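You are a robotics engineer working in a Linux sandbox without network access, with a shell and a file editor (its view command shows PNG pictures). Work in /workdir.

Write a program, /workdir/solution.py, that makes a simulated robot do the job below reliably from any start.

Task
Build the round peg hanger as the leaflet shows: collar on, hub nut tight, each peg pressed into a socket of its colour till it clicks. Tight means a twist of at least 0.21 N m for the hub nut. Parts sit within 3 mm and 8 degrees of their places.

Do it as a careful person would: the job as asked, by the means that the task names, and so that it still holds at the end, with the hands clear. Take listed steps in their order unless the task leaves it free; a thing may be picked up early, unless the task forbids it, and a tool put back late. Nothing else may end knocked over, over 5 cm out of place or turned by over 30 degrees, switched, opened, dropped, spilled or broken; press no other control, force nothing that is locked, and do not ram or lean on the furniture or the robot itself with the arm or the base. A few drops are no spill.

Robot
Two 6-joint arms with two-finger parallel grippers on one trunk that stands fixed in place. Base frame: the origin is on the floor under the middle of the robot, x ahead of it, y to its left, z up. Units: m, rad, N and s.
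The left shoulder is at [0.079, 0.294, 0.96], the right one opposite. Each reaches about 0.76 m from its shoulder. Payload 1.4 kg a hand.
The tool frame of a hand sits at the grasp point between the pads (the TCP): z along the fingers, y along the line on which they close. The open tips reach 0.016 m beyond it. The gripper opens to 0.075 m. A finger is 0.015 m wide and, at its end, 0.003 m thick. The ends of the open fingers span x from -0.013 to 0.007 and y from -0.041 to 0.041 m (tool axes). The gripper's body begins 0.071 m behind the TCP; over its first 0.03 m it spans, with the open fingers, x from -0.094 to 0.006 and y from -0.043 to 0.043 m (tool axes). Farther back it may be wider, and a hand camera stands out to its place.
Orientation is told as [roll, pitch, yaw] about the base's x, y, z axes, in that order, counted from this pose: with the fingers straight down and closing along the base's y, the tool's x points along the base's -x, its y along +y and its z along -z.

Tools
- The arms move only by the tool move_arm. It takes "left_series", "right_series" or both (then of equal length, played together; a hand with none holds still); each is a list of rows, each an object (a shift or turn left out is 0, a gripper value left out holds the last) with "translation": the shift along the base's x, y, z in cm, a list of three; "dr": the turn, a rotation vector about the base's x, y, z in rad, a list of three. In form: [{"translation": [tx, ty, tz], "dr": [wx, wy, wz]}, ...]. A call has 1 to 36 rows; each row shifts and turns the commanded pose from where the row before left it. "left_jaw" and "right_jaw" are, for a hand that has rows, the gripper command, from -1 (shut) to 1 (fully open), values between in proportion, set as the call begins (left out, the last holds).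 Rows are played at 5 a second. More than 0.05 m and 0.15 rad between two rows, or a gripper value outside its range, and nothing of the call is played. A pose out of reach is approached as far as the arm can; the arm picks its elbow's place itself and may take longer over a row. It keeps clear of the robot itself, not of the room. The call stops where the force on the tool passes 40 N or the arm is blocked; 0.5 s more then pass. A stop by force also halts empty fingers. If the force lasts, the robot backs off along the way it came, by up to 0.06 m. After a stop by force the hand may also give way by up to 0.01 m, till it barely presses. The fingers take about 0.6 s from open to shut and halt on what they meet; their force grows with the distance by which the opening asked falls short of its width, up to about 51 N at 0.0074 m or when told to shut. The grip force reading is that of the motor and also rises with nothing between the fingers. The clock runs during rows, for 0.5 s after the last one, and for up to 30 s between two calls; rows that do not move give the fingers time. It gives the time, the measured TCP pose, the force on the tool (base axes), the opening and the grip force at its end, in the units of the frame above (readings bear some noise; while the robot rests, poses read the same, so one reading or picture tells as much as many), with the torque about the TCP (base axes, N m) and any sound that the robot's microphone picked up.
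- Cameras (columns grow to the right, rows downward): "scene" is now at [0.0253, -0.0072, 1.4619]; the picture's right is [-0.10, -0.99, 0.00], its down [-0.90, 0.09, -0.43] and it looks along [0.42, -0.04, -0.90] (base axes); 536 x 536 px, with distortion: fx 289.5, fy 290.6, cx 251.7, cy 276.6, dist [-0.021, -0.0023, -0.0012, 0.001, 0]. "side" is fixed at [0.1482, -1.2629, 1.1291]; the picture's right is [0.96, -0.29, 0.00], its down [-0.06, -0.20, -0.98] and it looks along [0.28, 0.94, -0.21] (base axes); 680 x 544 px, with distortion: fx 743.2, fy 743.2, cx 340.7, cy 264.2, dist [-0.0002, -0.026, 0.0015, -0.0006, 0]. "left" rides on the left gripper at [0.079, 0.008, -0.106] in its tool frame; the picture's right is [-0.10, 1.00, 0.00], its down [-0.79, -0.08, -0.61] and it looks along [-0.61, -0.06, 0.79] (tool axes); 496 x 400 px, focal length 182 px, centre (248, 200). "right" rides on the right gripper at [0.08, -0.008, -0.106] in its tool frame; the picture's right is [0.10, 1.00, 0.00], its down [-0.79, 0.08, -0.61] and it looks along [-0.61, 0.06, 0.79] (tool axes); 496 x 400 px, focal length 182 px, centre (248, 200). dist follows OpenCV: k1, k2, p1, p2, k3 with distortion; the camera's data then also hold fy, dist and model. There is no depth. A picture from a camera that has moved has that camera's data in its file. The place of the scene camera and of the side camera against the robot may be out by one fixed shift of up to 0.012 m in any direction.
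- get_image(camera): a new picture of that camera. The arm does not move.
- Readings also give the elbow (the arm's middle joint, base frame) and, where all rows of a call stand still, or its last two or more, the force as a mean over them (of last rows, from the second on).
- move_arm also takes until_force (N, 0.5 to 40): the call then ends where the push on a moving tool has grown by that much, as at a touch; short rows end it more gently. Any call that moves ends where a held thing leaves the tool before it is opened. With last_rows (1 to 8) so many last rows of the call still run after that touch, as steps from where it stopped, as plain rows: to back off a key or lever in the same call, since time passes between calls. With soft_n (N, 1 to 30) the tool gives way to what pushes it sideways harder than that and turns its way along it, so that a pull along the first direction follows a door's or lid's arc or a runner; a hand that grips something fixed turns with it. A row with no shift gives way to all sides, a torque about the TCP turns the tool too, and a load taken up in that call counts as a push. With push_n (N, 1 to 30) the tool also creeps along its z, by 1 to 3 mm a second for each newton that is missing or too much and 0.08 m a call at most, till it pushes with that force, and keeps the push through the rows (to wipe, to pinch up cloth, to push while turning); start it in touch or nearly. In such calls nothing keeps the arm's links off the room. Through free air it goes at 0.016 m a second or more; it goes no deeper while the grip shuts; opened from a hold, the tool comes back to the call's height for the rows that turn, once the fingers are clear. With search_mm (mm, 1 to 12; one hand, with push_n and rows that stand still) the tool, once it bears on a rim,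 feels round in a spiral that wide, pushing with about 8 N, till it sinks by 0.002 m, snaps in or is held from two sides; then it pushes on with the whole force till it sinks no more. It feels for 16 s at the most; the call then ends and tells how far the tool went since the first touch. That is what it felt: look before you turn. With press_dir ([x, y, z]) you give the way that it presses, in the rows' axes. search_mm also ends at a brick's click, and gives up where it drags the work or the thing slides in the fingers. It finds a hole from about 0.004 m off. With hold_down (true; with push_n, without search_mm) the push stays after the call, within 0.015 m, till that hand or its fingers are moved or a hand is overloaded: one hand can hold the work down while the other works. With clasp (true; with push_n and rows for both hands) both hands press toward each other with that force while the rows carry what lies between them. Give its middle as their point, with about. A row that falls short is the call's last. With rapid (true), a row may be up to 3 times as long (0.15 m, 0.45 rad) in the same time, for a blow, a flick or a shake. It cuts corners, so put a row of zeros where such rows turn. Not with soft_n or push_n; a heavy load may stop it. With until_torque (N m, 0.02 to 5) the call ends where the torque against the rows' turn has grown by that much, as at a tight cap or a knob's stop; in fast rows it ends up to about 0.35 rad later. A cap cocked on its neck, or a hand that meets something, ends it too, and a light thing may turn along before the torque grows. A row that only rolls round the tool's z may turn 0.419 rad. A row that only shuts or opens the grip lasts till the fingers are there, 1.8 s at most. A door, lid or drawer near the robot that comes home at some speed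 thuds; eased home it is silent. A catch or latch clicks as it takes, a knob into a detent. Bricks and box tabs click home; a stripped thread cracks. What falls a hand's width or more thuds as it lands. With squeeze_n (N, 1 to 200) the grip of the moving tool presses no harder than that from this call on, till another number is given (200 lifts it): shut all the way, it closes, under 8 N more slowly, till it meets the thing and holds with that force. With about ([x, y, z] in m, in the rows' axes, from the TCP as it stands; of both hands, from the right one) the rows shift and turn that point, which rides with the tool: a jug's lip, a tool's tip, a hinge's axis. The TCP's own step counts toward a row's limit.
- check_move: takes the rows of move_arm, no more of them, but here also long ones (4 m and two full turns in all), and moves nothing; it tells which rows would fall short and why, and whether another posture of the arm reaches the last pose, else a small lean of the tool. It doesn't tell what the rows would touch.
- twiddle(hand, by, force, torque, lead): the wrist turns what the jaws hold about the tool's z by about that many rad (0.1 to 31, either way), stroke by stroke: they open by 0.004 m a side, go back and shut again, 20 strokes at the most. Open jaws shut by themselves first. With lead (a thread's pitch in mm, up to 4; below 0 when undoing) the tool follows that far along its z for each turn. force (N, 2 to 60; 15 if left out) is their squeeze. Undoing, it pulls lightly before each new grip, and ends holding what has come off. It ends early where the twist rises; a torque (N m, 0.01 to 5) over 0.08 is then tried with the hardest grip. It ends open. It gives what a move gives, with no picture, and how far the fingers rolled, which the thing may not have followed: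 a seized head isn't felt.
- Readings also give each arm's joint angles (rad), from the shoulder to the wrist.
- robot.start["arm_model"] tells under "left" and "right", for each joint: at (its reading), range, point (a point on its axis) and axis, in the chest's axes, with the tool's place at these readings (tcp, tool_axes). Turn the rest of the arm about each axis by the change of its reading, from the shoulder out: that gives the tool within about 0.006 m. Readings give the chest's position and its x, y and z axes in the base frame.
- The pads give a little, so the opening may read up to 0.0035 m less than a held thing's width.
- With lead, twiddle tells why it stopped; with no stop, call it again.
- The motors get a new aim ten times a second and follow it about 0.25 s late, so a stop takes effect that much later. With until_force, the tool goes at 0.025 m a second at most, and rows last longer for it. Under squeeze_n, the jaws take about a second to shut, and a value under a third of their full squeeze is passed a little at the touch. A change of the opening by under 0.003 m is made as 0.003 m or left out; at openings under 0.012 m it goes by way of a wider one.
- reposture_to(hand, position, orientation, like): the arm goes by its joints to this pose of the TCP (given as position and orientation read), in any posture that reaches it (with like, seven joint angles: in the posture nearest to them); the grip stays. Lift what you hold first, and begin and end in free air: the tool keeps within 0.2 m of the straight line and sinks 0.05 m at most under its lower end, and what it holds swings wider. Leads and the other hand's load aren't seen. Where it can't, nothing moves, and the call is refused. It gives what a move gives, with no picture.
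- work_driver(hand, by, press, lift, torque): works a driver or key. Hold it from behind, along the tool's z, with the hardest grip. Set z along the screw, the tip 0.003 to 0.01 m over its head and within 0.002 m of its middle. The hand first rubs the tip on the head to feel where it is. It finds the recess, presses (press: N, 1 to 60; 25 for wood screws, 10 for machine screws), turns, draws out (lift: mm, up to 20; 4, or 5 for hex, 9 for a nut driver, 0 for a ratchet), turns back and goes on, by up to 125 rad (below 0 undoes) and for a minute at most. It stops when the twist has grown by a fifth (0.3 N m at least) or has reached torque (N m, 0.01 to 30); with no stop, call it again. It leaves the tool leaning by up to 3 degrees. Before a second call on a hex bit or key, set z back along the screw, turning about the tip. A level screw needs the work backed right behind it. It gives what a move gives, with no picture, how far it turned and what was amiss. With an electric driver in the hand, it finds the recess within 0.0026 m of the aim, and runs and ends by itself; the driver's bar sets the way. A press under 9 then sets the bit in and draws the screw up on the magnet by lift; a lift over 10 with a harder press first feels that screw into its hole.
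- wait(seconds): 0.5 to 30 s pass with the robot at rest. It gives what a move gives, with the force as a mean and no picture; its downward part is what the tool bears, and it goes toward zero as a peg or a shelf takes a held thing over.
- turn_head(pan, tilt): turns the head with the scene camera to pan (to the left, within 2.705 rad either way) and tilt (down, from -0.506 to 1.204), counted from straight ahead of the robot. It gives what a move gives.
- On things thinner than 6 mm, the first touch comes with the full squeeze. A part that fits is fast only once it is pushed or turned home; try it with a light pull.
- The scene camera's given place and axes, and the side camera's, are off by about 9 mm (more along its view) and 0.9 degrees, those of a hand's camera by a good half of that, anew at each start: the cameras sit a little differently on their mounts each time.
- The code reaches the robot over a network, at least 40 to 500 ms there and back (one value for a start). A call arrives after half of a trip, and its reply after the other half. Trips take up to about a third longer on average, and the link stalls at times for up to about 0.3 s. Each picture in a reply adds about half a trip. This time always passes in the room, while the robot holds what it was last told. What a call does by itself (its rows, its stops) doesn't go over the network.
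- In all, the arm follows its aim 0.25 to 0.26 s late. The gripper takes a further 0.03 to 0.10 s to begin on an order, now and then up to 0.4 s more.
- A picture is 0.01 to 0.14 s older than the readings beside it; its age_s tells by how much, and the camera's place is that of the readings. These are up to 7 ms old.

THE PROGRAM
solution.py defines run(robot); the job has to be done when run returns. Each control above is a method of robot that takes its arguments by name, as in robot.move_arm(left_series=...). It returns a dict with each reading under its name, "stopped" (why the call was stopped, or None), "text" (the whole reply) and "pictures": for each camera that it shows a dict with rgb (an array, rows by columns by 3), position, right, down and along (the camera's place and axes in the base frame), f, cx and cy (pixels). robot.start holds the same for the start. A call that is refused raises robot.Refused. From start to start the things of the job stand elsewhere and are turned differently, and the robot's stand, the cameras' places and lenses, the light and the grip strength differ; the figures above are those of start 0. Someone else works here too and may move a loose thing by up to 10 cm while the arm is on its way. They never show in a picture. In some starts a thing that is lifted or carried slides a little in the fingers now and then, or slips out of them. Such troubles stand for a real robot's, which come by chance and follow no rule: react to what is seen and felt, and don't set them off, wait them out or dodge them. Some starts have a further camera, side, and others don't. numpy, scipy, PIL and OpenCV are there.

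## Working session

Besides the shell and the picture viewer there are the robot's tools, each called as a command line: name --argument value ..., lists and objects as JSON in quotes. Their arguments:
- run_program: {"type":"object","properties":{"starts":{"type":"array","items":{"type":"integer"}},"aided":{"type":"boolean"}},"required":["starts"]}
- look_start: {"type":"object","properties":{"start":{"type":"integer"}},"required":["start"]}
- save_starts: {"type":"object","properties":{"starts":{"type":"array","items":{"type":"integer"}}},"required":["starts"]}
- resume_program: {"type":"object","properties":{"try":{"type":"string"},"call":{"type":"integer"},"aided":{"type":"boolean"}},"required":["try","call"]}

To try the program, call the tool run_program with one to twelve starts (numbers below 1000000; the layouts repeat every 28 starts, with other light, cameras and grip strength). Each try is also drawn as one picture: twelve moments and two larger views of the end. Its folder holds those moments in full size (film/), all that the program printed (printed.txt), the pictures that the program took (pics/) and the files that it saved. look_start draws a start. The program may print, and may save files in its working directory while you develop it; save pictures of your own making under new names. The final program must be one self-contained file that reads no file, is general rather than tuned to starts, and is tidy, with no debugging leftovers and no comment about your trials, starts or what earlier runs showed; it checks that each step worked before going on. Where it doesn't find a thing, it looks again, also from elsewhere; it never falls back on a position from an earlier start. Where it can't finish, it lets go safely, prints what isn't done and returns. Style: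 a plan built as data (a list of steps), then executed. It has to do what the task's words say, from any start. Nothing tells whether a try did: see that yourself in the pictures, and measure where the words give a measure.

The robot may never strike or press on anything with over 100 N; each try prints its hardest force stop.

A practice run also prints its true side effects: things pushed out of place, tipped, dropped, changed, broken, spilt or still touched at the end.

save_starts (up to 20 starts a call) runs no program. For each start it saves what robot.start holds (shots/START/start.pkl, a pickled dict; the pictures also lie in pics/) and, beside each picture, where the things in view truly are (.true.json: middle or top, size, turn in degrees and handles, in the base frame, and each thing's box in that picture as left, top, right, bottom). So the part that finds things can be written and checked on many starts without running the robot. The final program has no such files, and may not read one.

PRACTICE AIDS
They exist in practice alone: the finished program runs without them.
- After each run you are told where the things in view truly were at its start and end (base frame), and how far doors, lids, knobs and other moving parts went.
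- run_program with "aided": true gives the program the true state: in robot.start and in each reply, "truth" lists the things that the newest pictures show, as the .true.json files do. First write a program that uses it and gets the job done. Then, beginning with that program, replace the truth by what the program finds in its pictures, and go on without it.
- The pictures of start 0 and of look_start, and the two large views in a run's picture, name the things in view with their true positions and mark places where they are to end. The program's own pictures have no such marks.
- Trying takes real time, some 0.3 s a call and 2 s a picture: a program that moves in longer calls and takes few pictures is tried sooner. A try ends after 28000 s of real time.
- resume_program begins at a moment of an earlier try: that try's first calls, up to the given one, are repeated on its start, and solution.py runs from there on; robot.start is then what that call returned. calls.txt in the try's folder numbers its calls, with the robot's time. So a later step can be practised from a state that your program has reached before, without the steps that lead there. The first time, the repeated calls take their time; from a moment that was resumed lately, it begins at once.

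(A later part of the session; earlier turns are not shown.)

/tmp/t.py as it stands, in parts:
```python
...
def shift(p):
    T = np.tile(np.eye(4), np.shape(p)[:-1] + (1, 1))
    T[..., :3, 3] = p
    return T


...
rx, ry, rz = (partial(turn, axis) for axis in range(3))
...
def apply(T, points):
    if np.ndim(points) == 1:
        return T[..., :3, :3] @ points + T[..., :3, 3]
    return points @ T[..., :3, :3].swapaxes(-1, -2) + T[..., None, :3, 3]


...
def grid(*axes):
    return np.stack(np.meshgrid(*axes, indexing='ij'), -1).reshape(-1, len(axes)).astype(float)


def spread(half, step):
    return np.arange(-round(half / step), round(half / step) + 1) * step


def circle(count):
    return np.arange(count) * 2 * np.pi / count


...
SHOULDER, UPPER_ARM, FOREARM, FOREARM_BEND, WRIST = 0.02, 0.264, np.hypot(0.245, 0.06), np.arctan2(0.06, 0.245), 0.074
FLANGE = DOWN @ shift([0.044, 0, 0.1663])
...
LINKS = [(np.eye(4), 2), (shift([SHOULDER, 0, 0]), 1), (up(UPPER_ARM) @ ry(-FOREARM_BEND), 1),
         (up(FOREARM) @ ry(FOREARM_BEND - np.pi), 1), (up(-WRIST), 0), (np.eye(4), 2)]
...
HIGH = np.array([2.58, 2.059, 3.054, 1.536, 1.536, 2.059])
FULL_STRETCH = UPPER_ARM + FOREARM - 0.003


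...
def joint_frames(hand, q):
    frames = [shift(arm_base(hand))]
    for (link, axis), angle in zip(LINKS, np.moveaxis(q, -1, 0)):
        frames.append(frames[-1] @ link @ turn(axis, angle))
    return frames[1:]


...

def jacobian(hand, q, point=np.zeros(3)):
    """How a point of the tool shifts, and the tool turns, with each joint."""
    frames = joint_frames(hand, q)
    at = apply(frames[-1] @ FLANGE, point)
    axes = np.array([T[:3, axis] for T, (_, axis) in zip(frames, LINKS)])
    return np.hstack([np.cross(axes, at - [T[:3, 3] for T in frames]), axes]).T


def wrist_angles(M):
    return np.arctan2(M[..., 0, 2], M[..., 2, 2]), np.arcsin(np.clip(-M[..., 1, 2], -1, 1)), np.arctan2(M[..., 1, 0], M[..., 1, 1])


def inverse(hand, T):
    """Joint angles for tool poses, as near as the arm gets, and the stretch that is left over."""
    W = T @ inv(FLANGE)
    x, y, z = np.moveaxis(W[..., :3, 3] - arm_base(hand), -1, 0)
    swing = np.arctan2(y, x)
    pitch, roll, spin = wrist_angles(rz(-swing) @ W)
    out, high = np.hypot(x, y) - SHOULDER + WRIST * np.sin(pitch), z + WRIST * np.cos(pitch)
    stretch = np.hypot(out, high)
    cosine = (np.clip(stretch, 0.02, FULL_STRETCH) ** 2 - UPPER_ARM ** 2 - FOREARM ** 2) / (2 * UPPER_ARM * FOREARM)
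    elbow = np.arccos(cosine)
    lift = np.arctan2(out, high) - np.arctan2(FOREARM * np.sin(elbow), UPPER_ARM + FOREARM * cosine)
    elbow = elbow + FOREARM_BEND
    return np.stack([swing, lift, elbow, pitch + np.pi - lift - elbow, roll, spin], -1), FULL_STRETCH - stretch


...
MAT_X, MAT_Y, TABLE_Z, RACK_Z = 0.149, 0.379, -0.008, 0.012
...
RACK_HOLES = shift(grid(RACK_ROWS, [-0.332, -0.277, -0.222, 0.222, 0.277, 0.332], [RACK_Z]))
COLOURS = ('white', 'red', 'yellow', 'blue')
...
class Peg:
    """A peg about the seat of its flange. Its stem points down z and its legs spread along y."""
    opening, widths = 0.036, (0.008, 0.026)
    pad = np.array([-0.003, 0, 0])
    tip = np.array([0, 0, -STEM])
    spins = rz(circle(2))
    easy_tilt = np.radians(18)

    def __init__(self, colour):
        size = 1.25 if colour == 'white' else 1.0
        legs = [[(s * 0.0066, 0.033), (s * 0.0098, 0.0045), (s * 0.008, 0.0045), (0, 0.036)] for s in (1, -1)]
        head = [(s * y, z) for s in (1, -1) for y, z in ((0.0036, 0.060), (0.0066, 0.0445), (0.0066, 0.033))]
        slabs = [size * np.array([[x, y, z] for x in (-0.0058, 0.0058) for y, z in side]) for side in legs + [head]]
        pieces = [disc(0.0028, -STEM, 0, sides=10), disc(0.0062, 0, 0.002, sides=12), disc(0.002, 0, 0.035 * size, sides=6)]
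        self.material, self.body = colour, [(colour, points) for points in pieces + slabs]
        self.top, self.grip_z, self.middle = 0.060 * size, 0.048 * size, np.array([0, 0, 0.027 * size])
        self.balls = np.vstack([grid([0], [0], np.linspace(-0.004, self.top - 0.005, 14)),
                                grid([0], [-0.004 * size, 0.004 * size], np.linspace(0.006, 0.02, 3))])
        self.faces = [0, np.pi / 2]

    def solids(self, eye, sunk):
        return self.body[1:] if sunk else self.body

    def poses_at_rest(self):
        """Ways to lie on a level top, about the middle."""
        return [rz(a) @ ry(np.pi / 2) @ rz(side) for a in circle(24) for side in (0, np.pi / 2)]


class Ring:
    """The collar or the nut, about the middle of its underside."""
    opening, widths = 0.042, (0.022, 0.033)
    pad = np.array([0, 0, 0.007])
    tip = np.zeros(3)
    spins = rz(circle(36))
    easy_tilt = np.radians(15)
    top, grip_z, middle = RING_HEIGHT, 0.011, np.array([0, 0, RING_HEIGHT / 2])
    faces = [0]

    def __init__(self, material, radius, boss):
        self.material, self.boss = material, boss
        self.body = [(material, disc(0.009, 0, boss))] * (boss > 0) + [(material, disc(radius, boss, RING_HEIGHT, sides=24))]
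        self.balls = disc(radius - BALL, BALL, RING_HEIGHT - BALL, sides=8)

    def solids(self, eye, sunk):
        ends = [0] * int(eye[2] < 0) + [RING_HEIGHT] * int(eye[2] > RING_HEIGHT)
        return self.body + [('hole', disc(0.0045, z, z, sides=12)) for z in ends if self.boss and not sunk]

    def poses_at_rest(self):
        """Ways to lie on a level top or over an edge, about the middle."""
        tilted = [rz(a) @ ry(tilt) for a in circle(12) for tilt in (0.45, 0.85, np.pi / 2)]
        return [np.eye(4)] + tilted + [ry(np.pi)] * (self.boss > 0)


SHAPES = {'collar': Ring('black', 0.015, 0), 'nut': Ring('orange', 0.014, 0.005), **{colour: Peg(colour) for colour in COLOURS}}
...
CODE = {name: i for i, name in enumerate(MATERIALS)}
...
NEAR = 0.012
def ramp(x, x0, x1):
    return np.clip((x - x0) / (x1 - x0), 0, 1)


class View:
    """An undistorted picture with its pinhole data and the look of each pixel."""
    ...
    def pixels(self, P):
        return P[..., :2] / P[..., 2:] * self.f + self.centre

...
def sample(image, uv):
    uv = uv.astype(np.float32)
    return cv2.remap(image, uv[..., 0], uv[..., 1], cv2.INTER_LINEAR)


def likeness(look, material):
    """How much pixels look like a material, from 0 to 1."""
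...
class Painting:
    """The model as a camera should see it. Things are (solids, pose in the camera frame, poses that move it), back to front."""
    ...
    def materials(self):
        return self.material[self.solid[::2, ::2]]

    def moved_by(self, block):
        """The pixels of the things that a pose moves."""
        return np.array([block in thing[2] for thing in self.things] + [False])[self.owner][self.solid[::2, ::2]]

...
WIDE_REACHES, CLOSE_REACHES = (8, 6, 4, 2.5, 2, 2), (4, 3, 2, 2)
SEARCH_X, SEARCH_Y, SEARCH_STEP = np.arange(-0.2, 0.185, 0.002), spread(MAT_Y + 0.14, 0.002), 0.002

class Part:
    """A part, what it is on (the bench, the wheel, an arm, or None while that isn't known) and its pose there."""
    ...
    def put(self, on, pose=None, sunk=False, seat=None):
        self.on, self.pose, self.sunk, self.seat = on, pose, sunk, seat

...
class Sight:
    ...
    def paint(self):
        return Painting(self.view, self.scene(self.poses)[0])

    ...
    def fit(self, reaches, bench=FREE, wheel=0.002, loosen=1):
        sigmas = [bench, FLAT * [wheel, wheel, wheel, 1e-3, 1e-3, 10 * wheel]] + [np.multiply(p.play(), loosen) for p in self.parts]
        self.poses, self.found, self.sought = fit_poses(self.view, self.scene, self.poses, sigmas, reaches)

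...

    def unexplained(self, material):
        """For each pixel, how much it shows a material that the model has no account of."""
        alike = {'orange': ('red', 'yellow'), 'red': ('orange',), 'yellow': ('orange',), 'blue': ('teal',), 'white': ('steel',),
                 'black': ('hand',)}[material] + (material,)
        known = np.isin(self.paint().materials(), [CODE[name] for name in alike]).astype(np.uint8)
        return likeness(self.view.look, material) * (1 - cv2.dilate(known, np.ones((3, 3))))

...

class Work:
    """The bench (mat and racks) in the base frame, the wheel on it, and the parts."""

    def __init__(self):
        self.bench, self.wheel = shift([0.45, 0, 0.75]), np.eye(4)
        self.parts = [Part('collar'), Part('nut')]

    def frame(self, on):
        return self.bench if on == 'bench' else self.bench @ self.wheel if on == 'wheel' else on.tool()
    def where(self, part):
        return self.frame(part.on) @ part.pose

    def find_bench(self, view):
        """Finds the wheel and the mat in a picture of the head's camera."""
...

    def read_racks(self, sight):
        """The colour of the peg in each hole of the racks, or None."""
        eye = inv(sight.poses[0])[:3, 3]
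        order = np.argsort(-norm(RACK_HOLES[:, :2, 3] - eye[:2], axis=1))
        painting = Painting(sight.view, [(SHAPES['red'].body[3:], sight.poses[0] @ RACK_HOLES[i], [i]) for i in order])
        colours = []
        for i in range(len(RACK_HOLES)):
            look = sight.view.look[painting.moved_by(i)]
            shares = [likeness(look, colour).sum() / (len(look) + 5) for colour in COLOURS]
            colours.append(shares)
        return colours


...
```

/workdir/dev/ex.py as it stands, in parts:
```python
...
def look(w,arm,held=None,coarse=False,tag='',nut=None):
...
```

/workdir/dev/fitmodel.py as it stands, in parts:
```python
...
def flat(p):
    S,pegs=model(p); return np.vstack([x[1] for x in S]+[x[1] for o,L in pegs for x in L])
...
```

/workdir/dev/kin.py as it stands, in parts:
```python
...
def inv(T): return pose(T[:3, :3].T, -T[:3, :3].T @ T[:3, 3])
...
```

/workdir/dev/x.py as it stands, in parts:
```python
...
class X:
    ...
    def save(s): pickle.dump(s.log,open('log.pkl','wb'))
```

```bash
cd /workdir && cat > /tmp/head.py <<'E'
import pickle,json,time,glob,sys
from PIL import Image
np.set_printoptions(precision=2,suppress=True,linewidth=220)
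C=json.load(open('dev/centres.json'))
def truth(s):
    T={}
    for f in glob.glob(f'shots/{s}/pics/*.true.json'):
        d=json.load(open(f))
        for t in (d if isinstance(d,list) else d.get('things',d)):
            if 'hub' in t['name']: T[t['name'][4:]]=np.array(t['centre'])
    return T
COL=[dict(r='red',b='blue',w='white',y='yellow')[c] for c in 'yyyrrrybbbrbwwwwww']
def centre(s): return np.array([C[str(s%28)][0]-.005,C[str(s%28)][1],.748])
E
cp /tmp/head.py dev/head.py
cat > /tmp/tb.py <<'E'
ims=[]
for s in range(28):
    st=pickle.load(open(f'shots/{s}/start.pkl','rb')); w=Work(); v=View(st['pictures']['scene'])
    g=w.find_bench(v); c=centre(s)
    w.parts+=[Part(k,'bench',T) for k,T in zip(COL,RACK_HOLES)]; T=truth(s)
    for p in w.parts[:2]: p.put('bench',shift(T[p.kind]-c-[0,0,.008]))
    g.fit((3,2,2)); M=g.paint().materials(); out=[]
    for k in ('black','orange','red','yellow','white','wood'):
        m=M==CODE[k]
        if k in('black','orange'): m=cv2.erode(m.astype(np.uint8),np.ones((2,2)))>0
        L=v.look[m]
        if len(L)==0: out.append(k+' none'); continue
        out.append('%s h%3.0f s%.2f b%5.2f'%(k[:3],np.degrees(np.median(np.arctan2(L[:,1],L[:,0]))),np.median(np.hypot(L[:,0],L[:,1])),np.median(L[:,2])))
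    print('%2d'%s,' | '.join(out))
    u=v.pixels(g.poses[0][:3,3]).astype(int); im=st['pictures']['scene']['rgb']; im=np.pad(im,((200,200),(200,200),(0,0)))[u[1]+200-70:u[1]+200+70,u[0]+200-165:u[0]+200+165]
    ims.append(cv2.resize(im,None,fx=2,fy=2,interpolation=cv2.INTER_CUBIC))
sel=[ims[i] for i in (0,1,2,4,6,12,15,21,22,24,26,27)]
Image.fromarray(np.vstack([np.hstack(sel[i:i+3]) for i in range(0,12,3)])).save('v/a.png')
E
cat src/[1-4]*.py dev/head.py /tmp/tb.py > /tmp/t.py && python3 /tmp/t.py
```

```text
 0 bla h 14 s0.01 b-0.11 | ora h 53 s0.21 b 0.14 | red h 32 s0.23 b-0.08 | yel h 68 s0.24 b 0.07 | whi h 57 s0.04 b 0.06 | woo h 58 s0.15 b 0.03
 1 bla h  2 s0.01 b-0.05 | ora h 46 s0.19 b 0.03 | red h 30 s0.27 b-0.08 | yel h 72 s0.22 b 0.01 | whi h 57 s0.04 b 0.03 | woo h 59 s0.13 b 0.02
 2 bla h 19 s0.01 b-0.09 | ora h 52 s0.12 b 0.06 | red h 30 s0.24 b-0.08 | yel h 69 s0.20 b 0.03 | whi h 56 s0.04 b 0.04 | woo h 59 s0.12 b 0.03
 3 bla h-102 s0.01 b-0.19 | ora h 50 s0.26 b-0.01 | red h 30 s0.32 b-0.04 | yel h 69 s0.23 b-0.00 | whi h 55 s0.03 b 0.01 | woo h 60 s0.12 b 0.03
 4 bla h 12 s0.01 b-0.06 | ora h 49 s0.19 b 0.06 | red h 30 s0.18 b-0.07 | yel h 68 s0.20 b-0.00 | whi h 56 s0.04 b 0.01 | woo h 58 s0.13 b 0.03
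 5 bla h -3 s0.01 b-0.06 | ora h 49 s0.22 b-0.03 | red h 30 s0.22 b-0.07 | yel h 70 s0.22 b-0.00 | whi h 56 s0.04 b 0.02 | woo h 58 s0.13 b 0.02
 6 bla h 28 s0.01 b-0.06 | ora h 59 s0.10 b 0.06 | red h 31 s0.21 b-0.08 | yel h 69 s0.20 b 0.02 | whi h 56 s0.04 b 0.01 | woo h 60 s0.11 b 0.03
 7 bla h-27 s0.01 b-0.07 | ora h 48 s0.32 b-0.01 | red h 30 s0.28 b-0.12 | yel h 72 s0.24 b 0.02 | whi h 59 s0.04 b 0.02 | woo h 59 s0.15 b 0.02
 8 bla h -4 s0.01 b-0.05 | ora h 59 s0.14 b 0.09 | red h 30 s0.26 b-0.08 | yel h 71 s0.23 b 0.01 | whi h 58 s0.04 b 0.03 | woo h 59 s0.14 b 0.03
 9 bla h-37 s0.01 b-0.17 | ora h 54 s0.22 b 0.05 | red h 30 s0.26 b-0.11 | yel h 71 s0.23 b 0.05 | whi h 56 s0.04 b 0.05 | woo h 59 s0.14 b 0.03
10 bla h-60 s0.01 b-0.07 | ora h 63 s0.10 b 0.14 | red h 30 s0.26 b-0.12 | yel h 69 s0.23 b 0.03 | whi h 58 s0.04 b 0.02 | woo h 59 s0.13 b 0.04
11 bla h  4 s0.01 b-0.16 | ora h 50 s0.20 b 0.08 | red h 31 s0.25 b-0.10 | yel h 68 s0.23 b 0.03 | whi h 57 s0.05 b 0.04 | woo h 59 s0.14 b 0.03
12 bla h -6 s0.01 b-0.06 | ora h 50 s0.17 b 0.05 | red h 31 s0.23 b-0.06 | yel h 70 s0.19 b 0.01 | whi h 57 s0.03 b 0.03 | woo h 59 s0.13 b 0.02
13 bla h 21 s0.01 b-0.07 | ora h 52 s0.17 b 0.11 | red h 32 s0.24 b-0.11 | yel h 70 s0.23 b 0.05 | whi h 56 s0.03 b 0.04 | woo h 59 s0.14 b 0.02
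14 bla h-79 s0.01 b-0.04 | ora h 50 s0.28 b 0.01 | red h 30 s0.23 b-0.09 | yel h 70 s0.22 b 0.01 | whi h 58 s0.04 b 0.03 | woo h 56 s0.11 b-0.01
15 bla h-42 s0.01 b-0.07 | ora h 52 s0.15 b 0.04 | red h 30 s0.26 b-0.06 | yel h 70 s0.19 b 0.01 | whi h 55 s0.04 b 0.02 | woo h 59 s0.13 b 0.02
16 bla h-95 s0.01 b-0.09 | ora h 48 s0.23 b 0.06 | red h 31 s0.24 b-0.07 | yel h 68 s0.23 b 0.01 | whi h 57 s0.05 b 0.02 | woo h 58 s0.14 b 0.03
17 bla h 31 s0.01 b-0.16 | ora h 49 s0.26 b 0.08 | red h 33 s0.23 b-0.09 | yel h 67 s0.22 b 0.03 | whi h 58 s0.05 b 0.03 | woo h 58 s0.14 b 0.03
18 bla h-81 s0.01 b-0.08 | ora h 50 s0.19 b 0.04 | red h 30 s0.23 b-0.10 | yel h 70 s0.21 b 0.01 | whi h 56 s0.03 b 0.01 | woo h 59 s0.12 b 0.02
19 bla h-39 s0.01 b-0.09 | ora h 49 s0.17 b 0.05 | red h 31 s0.24 b-0.11 | yel h 69 s0.20 b-0.01 | whi h 56 s0.04 b 0.02 | woo h 58 s0.12 b 0.03
20 bla h-14 s0.01 b-0.07 | ora h 55 s0.20 b 0.01 | red h 30 s0.20 b-0.11 | yel h 69 s0.20 b 0.01 | whi h 56 s0.03 b 0.02 | woo h 61 s0.10 b 0.03
21 bla h 10 s0.00 b-0.03 | ora h 35 s0.02 b-0.04 | red h 31 s0.25 b-0.06 | yel h 70 s0.20 b 0.02 | whi h 56 s0.04 b 0.04 | woo h 55 s0.10 b-0.02
22 bla h-115 s0.01 b-0.05 | ora h 56 s0.14 b 0.08 | red h 30 s0.27 b-0.12 | yel h 69 s0.21 b 0.03 | whi h 55 s0.03 b 0.03 | woo h 60 s0.12 b 0.02
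23 bla h-106 s0.01 b-0.09 | ora h 51 s0.18 b 0.05 | red h 31 s0.27 b-0.04 | yel h 71 s0.21 b 0.01 | whi h 56 s0.04 b 0.02 | woo h 59 s0.13 b 0.03
24 bla h 47 s0.02 b-0.18 | ora h 55 s0.17 b 0.05 | red h 33 s0.13 b-0.07 | yel h 70 s0.19 b 0.00 | whi h 56 s0.03 b 0.00 | woo h 59 s0.11 b 0.03
25 bla h 30 s0.01 b-0.04 | ora h 49 s0.35 b 0.06 | red h 32 s0.23 b-0.05 | yel h 68 s0.22 b 0.02 | whi h 58 s0.04 b 0.04 | woo h 58 s0.14 b 0.04
26 bla h  3 s0.01 b-0.06 | ora h 50 s0.15 b 0.05 | red h 30 s0.26 b-0.09 | yel h 69 s0.22 b 0.02 | whi h 56 s0.04 b 0.03 | woo h 59 s0.13 b 0.03
27 bla h -6 s0.00 b-0.05 | ora h 48 s0.19 b 0.04 | red h 31 s0.24 b-0.07 | yel h 70 s0.21 b 0.01 | whi h 56 s0.04 b 0.03 | woo h 59 s0.13 b 0.03
```

View /workdir/v/a.png

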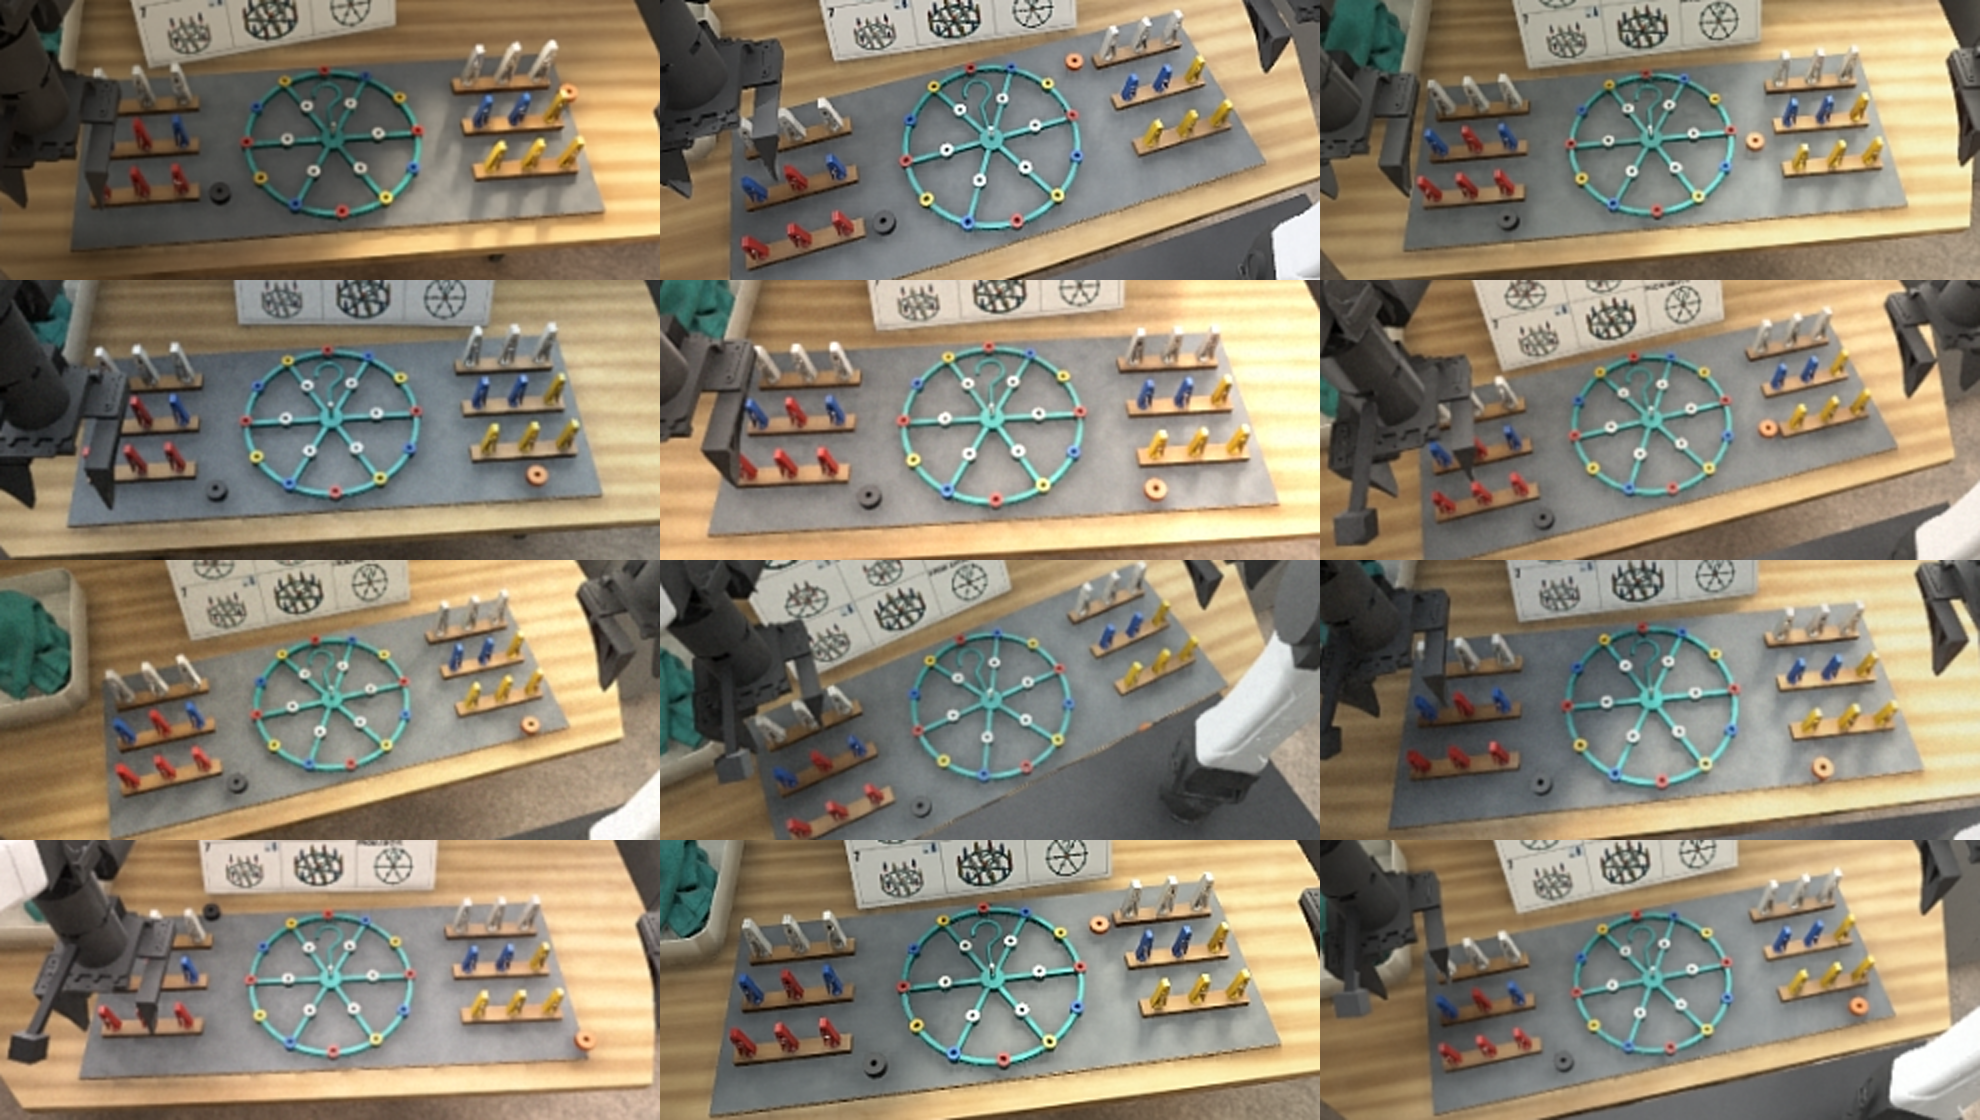

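```bash
cd /workdir && python3 - <<'E'
import re
p='src/1_geometry.py'; s=open(p).read()
s=s.replace('''FULL_STRETCH = UPPER_ARM + FOREARM - 0.003
''','')
a=s.index('def jacobian'); b=s.index('def wrist_angles')
s=s[:a]+'''def jacobian(hand, q, point):
    """How a point of the tool shifts, and the tool turns, with each joint: one row a joint."""
    frames = joint_frames(hand, q)
    at = apply(frames[-1] @ FLANGE, point)
    return np.stack([np.concatenate([np.cross(T[..., :3, axis], at - T[..., :3, 3]), T[..., :3, axis]], -1)
                     for T, (_, axis) in zip(frames, LINKS)], -2)


'''+s[b:]
s=s.replace('def inverse(hand, T):','def inverse(hand, T, spare=0.0):')
s=s.replace('''    stretch = np.hypot(out, high)
    cosine = (np.clip(stretch, 0.02, FULL_STRETCH) ** 2 - UPPER_ARM ** 2 - FOREARM ** 2) / (2 * UPPER_ARM * FOREARM)
    elbow = np.arccos(cosine)
''','''    stretch, most = np.hypot(out, high), UPPER_ARM + FOREARM - spare
    cosine = (np.clip(stretch, 0.02, most) ** 2 - UPPER_ARM ** 2 - FOREARM ** 2) / (2 * UPPER_ARM * FOREARM)
    elbow = np.arccos(np.minimum(cosine, 1))
''').replace('FULL_STRETCH - stretch','most - stretch')
open(p,'w').write(s)

p='src/4_work.py'; s=open(p).read()
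a=s.index('    def unexplained'); b=s.index('class Work')
s=s[:a]+'''    def stand_out(self, material):
        """For each pixel, how far it leans toward a material, and whether the model has only the bare top there."""
        red, yellow, bright = np.moveaxis(self.view.look, -1, 0)
        strength = np.hypot(red, yellow)
        lean_to = {'black': -bright - 1.5 * strength, 'white': bright - 1.5 * ramp(strength, 0.05, 1.05), 'orange': red, 'red': red,
                   'yellow': yellow - red, 'blue': -yellow}[material]
        painting = self.paint()
        taken = ~np.isin(painting.solid[::2, ::2], np.flatnonzero(painting.owner <= 0)[:3]) | (painting.materials() == CODE['hand'])
        return lean_to.astype(np.float32), (1 - cv2.dilate(taken.astype(np.uint8), np.ones((3, 3)))).astype(np.float32)

    def spots(self, kind):
        """Places on the bench where a part of this kind may lie, each with its contrast to all that is around it."""
        shape = SHAPES[kind]
        lean_to, bare = self.stand_out(shape.material)
        places = grid(SEARCH_X, SEARCH_Y, [0.005])
        P = apply(self.poses[0], places)
        across = np.cross(P, [0, 1, 0])
        axes = np.stack([across, np.cross(P, across)], 1)
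        axes /= norm(axes, axis=2, keepdims=True)

        def around(radius, count):
            points = P[:, None] + radius * np.column_stack([np.cos(circle(count)), np.sin(circle(count))]) @ axes
            uv = np.where(points[..., 2:] > NEAR, self.view.pixels(points), -9)
            return sample(lean_to, uv), sample(bare, uv) > 0.5
        (inner, open_inner), (outer, open_outer) = around(shape.core, 8), around(shape.surround, 12)
        inside = (inner * open_inner).sum(1) / np.maximum(open_inner.sum(1), 1)
        outside = np.sort(np.where(open_outer, outer, -9), 1)[:, -3:].mean(1)
        score = np.where((open_inner.sum(1) > 2) & (open_outer.sum(1) > 4), inside - outside, 0) * np.sqrt(open_inner.mean(1))
        score = cv2.GaussianBlur(score.reshape(len(SEARCH_X), -1), (0, 0), 0.7)
        peaks = np.flatnonzero((score == cv2.dilate(score, np.ones((15, 15)))) & (score > 0.01))
        return [(score.flat[i], places[i]) for i in peaks[np.argsort(-score.flat[peaks])]]


'''+s[b:]
s=s.replace("SEARCH_X, SEARCH_Y, SEARCH_STEP = np.arange(-0.2, 0.185, 0.002), spread(MAT_Y + 0.14, 0.002), 0.002","SEARCH_X, SEARCH_Y = np.arange(-0.19, 0.19, 0.004), spread(MAT_Y + 0.14, 0.004)")
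a=s.index('    def read_racks')
s=s[:a]+'''    def read_racks(self, sight):
        """Lists the pegs in the racks by their colours."""
        eye = inv(sight.poses[0])[:3, 3]
        order = np.argsort(-norm(RACK_HOLES[:, :2, 3] - eye[:2], axis=1))
        painting = Painting(sight.view, [(SHAPES['red'].body[3:], sight.poses[0] @ RACK_HOLES[i], [i]) for i in order])
        for i, hole in enumerate(RACK_HOLES):
            look = sight.view.look[painting.moved_by(i)]
            shares = [0.15] + [likeness(look, colour).sum() / (len(look) + 5) for colour in COLOURS[1:]]
            self.parts.append(Part(COLOURS[np.argmax(shares)], 'bench', hole))


'''
open(p,'w').write(s)
p='src/2_shapes.py'; s=open(p).read()
s=s.replace("    easy_tilt = np.radians(18)\n","    easy_tilt = np.radians(18)\n    core, surround = 0.004, 0.05\n").replace("    easy_tilt = np.radians(15)\n","    easy_tilt = np.radians(15)\n    core, surround = 0.009, 0.022\n")
open(p,'w').write(s)
E
cat > /tmp/tb.py <<'E'
for s in range(28):
    st=pickle.load(open(f'shots/{s}/start.pkl','rb')); w=Work(); v=View(st['pictures']['scene']); t0=time.time()
    g=w.find_bench(v); c=centre(s)
    w.parts+=[Part(k,'bench',T) for k,T in zip(COL,RACK_HOLES)]; g.fit((3,2,2)); T=truth(s); print('%2d'%s,end='')
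    for k in ('collar','nut'):
        print('  ',k,' '.join('%3.0f%s'%(a*1000,'*' if norm(p[:2]+c[:2]-T[k][:2])<.012 else '(%.2f,%.2f)'%tuple(p[:2])) for a,p in g.spots(k)[:3]).ljust(52),end='')
    print()
E
cat src/[1-4]*.py dev/head.py /tmp/tb.py > /tmp/t.py && python3 /tmp/t.py
```

```text
 0   collar  94*  58(0.09,-0.37)  47(0.02,-0.36)                   nut  23(-0.03,0.24)  20*  16(-0.08,-0.50)               
 1   collar  89(0.13,-0.28)  65(0.14,-0.35)  63(0.13,0.27)         nut 110*  18(0.19,0.35)  16(0.08,0.00)                  
 2   collar  54(0.13,0.27)  50*  47(0.16,0.46)                     nut  57*  16(-0.03,0.30)  12(0.06,0.02)                 
 3   collar 185*  68(0.02,-0.36)  59(0.13,-0.33)                   nut  98*  16(-0.07,-0.39)  16(-0.12,-0.39)              
 4   collar  77(-0.11,0.32)  76*  67(0.09,-0.37)                   nut  92*  11(0.06,0.02)  10(-0.11,0.32)                 
 5   collar  97(0.10,0.36)  65(0.14,-0.35)  62(0.13,0.32)          nut  72*  20(0.08,0.00)  14(0.05,0.29)                  
 6   collar  66*  49(0.19,0.51)  42(0.02,0.36)                     nut  34*  12(-0.12,-0.39)  11(0.05,0.30)                
 7   collar  89(0.13,-0.27)  74*  71(0.13,-0.33)                   nut 121*  22(-0.05,0.25)  13(0.04,0.30)                 
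 8   collar  80(0.13,0.33)  70(0.13,-0.34)  70(0.13,0.27)          nut  26*  12(-0.07,-0.39)  11(-0.02,-0.39)              
 9   collar 141*  59(0.02,0.36)  54(0.15,0.49)                     nut  56*  14(-0.12,-0.40)  13(-0.02,-0.40)              
10   collar  81(0.13,0.28)  78(0.14,0.34)  74*                     nut  24*  13(-0.04,0.30)                                
11   collar 126*  79(0.14,0.49)  50(0.11,0.42)                     nut  97*  21(0.01,-0.52)  13(-0.03,0.31)                
12   collar  50*  44(0.13,0.26)  35(0.13,-0.28)                    nut  78*  22(-0.04,0.30)  22(0.08,0.01)                 
13   collar  67*  45(0.13,0.26)  43(0.14,0.04)                     nut  41*  21(0.01,-0.44)  15(0.08,0.00)                 
14   collar  68(0.13,0.27)  59(0.14,-0.34)  53(0.13,-0.28)         nut  79*  20(-0.05,0.24)  15(-0.05,0.30)                
15   collar  59(0.15,0.49)  54*  51(0.13,0.26)                     nut  26(0.08,0.01)  22*  16(-0.03,0.30)                 
16   collar  79(0.13,0.26)  70*  61(0.13,-0.29)                    nut 119*  16(0.08,0.00)  10(0.05,0.29)                  
17   collar 121*  44(0.08,-0.37)  43(-0.02,0.36)                   nut  86*  27(-0.03,0.30)  26(0.08,0.01)                 
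18   collar  58(0.13,0.27)  44(0.13,-0.28)  38*                    nut  92*  24(0.08,0.00)  18(-0.12,-0.39)                
19   collar  82*  48(0.14,-0.28)  46(-0.07,0.36)                   nut  86*  16(0.08,0.00)                                 
20   collar  73*  72(0.14,0.44)  48(0.13,0.05)                     nut  64*  15(-0.04,0.25)  14(-0.12,-0.39)               
21   collar  91(0.13,0.27)  78(0.14,-0.29)  62(0.13,-0.34)         nut  33*  16(0.08,0.00)  14(0.04,0.29)                  
22   collar  52(0.13,-0.28)  52(0.13,0.27)  40*                    nut  24(-0.05,0.30)  23*  19(0.15,0.37)                 
23   collar  93*  68(0.09,-0.37)  59(0.15,0.49)                    nut  57*  26(0.08,0.00)  21(-0.08,-0.48)                
24   collar 105*  41(0.14,-0.04)  41(0.02,-0.36)                   nut  37*  22(-0.03,0.38)  14(-0.04,0.24)                
25   collar  95(0.13,0.32)  73(0.13,0.26)  71(0.15,-0.05)          nut 145*  24(0.08,0.00)  14(-0.04,0.29)                 
26   collar  87*  63(0.15,0.49)  42(0.02,-0.36)                    nut  84*  17(0.14,0.00)  12(-0.03,0.30)                 
27   collar  81(0.13,0.26)  48*  42(0.11,0.36)                     nut  94*  26(0.08,0.01)  16(-0.04,0.24)                 
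```

```bash
cd /workdir && python3 - <<'E'
p='src/4_work.py'; s=open(p).read()
a=s.index('    def stand_out'); b=s.index('class Work')
s=s[:a]+'''    def stand_out(self, material):
        """For each pixel, how far it leans toward a material more than the bare top does, and whether the model has it bare."""
        red, yellow, bright = np.moveaxis(self.view.look, -1, 0)
        tint = np.hypot(red, yellow)
        toward = {'black': -bright, 'white': bright, 'orange': np.maximum(red, 0), 'red': np.maximum(red, 0),
                  'yellow': np.maximum(yellow, 0), 'blue': np.maximum(-yellow, 0)}[material].copy()
        painting = self.paint()
        materials = painting.materials()
        mat, table = materials == CODE['mat'], painting.solid[::2, ::2] == 1
        for top, sampled in ((mat, mat), (~mat, table)):
            toward[top] -= np.median(toward[sampled]) if sampled.any() else 0
        if material in ('black', 'white'):
            toward = np.minimum(toward, toward * ramp(tint, 0.09, 0.05))
        bare = mat | table | (painting.solid[::2, ::2] == 0)
        return toward.astype(np.float32), cv2.erode(bare.astype(np.float32), np.ones((3, 3)))

    def contrast(self, kind):
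        """For each place of the search grid, how much it looks more like a part of this kind than all around it."""
        shape = SHAPES[kind]
        toward, bare = self.stand_out(shape.material)
        P = apply(self.poses[0], SEARCH.reshape(-1, 3))
        across = np.cross(P, [0, 1, 0])
        axes = np.stack([across, np.cross(P, across)], 1)
        axes /= norm(axes, axis=2, keepdims=True)

        def around(radius, count):
            points = P[:, None] + radius * apply(rz(circle(count)), [1, 0, 0])[:, :2] @ axes
            uv = np.where(points[..., 2:] > NEAR, self.view.pixels(points), -9)
            return sample(toward, uv), sample(bare, uv) > 0.5
        (inner, bare_inner), (outer, bare_outer) = around(shape.core, 8), around(shape.surround, 12)
        inside = (inner * bare_inner).sum(1) / np.maximum(bare_inner.sum(1), 1)
        outside = np.sort(np.where(bare_outer, outer, -9), 1)[:, -3:].mean(1)
        score = np.where((bare_inner.sum(1) > 2) & (bare_outer.sum(1) > 4), inside - outside, 0) * np.sqrt(bare_inner.mean(1))
        return cv2.GaussianBlur(score.reshape(SEARCH.shape[:2]), (0, 0), 0.7)


def likely_spots(sights, kind):
    """Places on the bench where a part of this kind may lie, the likeliest first."""
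    score = sum(sight.contrast(kind) for sight in sights)
    peaks = (score == cv2.dilate(score, np.ones((15, 15)))) & (score > 0.015)
    likely_spots.scores = np.sort(score[peaks])[::-1]  # DEV
    return SEARCH[peaks][np.argsort(-score[peaks])]


'''+s[b:]
s=s.replace("SEARCH_X, SEARCH_Y = np.arange(-0.19, 0.19, 0.004), spread(MAT_Y + 0.14, 0.004)","SEARCH = grid(spread(0.19, 0.004), spread(0.52, 0.004), [0.005]).reshape(len(spread(0.19, 0.004)), -1, 3)")
open(p,'w').write(s)
E
cat > /tmp/tb.py <<'E'
for s in range(28):
    st=pickle.load(open(f'shots/{s}/start.pkl','rb')); w=Work(); v=View(st['pictures']['scene']); t0=time.time()
    g=w.find_bench(v); c=centre(s)
    w.parts+=[Part(k,'bench',T) for k,T in zip(COL,RACK_HOLES)]; g.fit((3,2,2)); T=truth(s); print('%2d'%s,end='')
    for k in ('collar','nut'):
        S=likely_spots([g],k)
        print('  ',k,' '.join('%3.0f%s'%(a*1000,'*' if norm(p[:2]+c[:2]-T[k][:2])<.012 else '(%.2f,%.2f)'%tuple(p[:2])) for a,p in zip(likely_spots.scores,S[:3])).ljust(52),end='')
    print()
E
cat src/[1-4]*.py dev/head.py /tmp/tb.py > /tmp/t.py && python3 /tmp/t.py
```

```text
 0   collar 101*  50(-0.10,0.51)  31(0.09,0.50)                    nut  21(0.12,0.37)  19(-0.04,0.24)                      
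 1   collar  49*  38(0.06,0.32)  15(0.05,-0.02)                    nut 109*  18(0.18,0.35)                                 
 2   collar  59*  52(0.16,0.46)  45(-0.02,0.40)                    nut  56*                                                
 3   collar 173*  50(0.07,0.36)  46(0.18,0.36)                     nut  92*  21(-0.04,0.36)                                
 4   collar 116(-0.11,0.32)  90*  49(0.10,0.38)                    nut  89*  22(0.08,0.36)                                 
 5   collar  77(0.10,0.36)  40*  19(0.16,0.41)                     nut  72*                                                
 6   collar  77(0.19,0.52)  75*  49(0.14,0.44)                     nut  38*  15(0.02,0.36)                                 
 7   collar  83*  42(0.06,0.35)  40(0.17,0.41)                     nut 123*  19(0.01,0.36)                                 
 8   collar  72*  29(0.10,0.37)  27(0.16,0.43)                     nut  72*                                                
 9   collar 138*  43(0.15,0.49)  19(0.08,0.36)                     nut  45*                                                
10   collar  76*  39(-0.02,-0.32)  35(0.19,0.47)                   nut  78*                                                
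11   collar 132*  75(0.14,0.49)  56(0.11,0.43)                     nut  96*  26(0.02,0.36)  22(-0.04,0.30)                 
12   collar  48*  33(-0.07,0.46)  29(0.05,0.44)                    nut  76*  26(-0.04,0.30)  16(0.12,0.36)                 
13   collar  73*  55(0.04,0.30)  55(0.10,0.47)                     nut  89*  22(0.01,-0.44)  16(0.12,0.37)                 
14   collar  74(0.14,0.33)  37(-0.06,-0.38)  30*                   nut  80*  17(-0.05,0.24)                                
15   collar  58*  47(0.15,0.49)  37(0.12,0.36)                     nut  54*  18(0.08,-0.37)  17(-0.03,0.30)                
16   collar  81*  33(0.15,0.49)  30(0.04,-0.48)                    nut 116*                                                
17   collar 155*  46(-0.02,0.36)  38(0.15,0.39)                    nut 106*  21(-0.04,0.30)  21(-0.02,0.36)                
18   collar  40*  37(0.12,0.33)  21(0.13,0.27)                     nut  88*  16(0.14,-0.29)                                
19   collar  92*  45(0.03,0.38)  18(0.12,0.02)                     nut  85*  18(-0.04,0.30)                                
20   collar  76(0.14,0.44)  74*  43(-0.04,0.32)                    nut  64(-0.01,-0.38)  17(-0.04,0.31)                    
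21   collar  88(0.13,0.27)  35*  23(0.14,-0.29)                    nut  31(-0.14,-0.20)  15(0.04,0.29)                     
22   collar  42(0.06,0.33)  35*  30(0.19,0.50)                     nut  54*  25(-0.05,0.24)  19(-0.05,0.30)                
23   collar 101*  37(0.15,0.49)  19(-0.10,0.22)                    nut  74*  22(-0.08,-0.48)                               
24   collar 151*  49(-0.04,0.29)  32(0.12,0.44)                    nut  48*  17(-0.04,0.24)  15(0.02,0.36)                 
25   collar  66*  49(0.09,-0.04)  34(0.15,0.49)                    nut 140*  17(-0.04,0.29)                                
26   collar  91*  42(0.15,0.49)  17(-0.10,-0.32)                   nut  80*  18(0.14,0.00)                                 
27   collar  52*  23(0.08,0.07)  21(0.11,0.36)                     nut  93*  19(-0.04,0.24)                                
```

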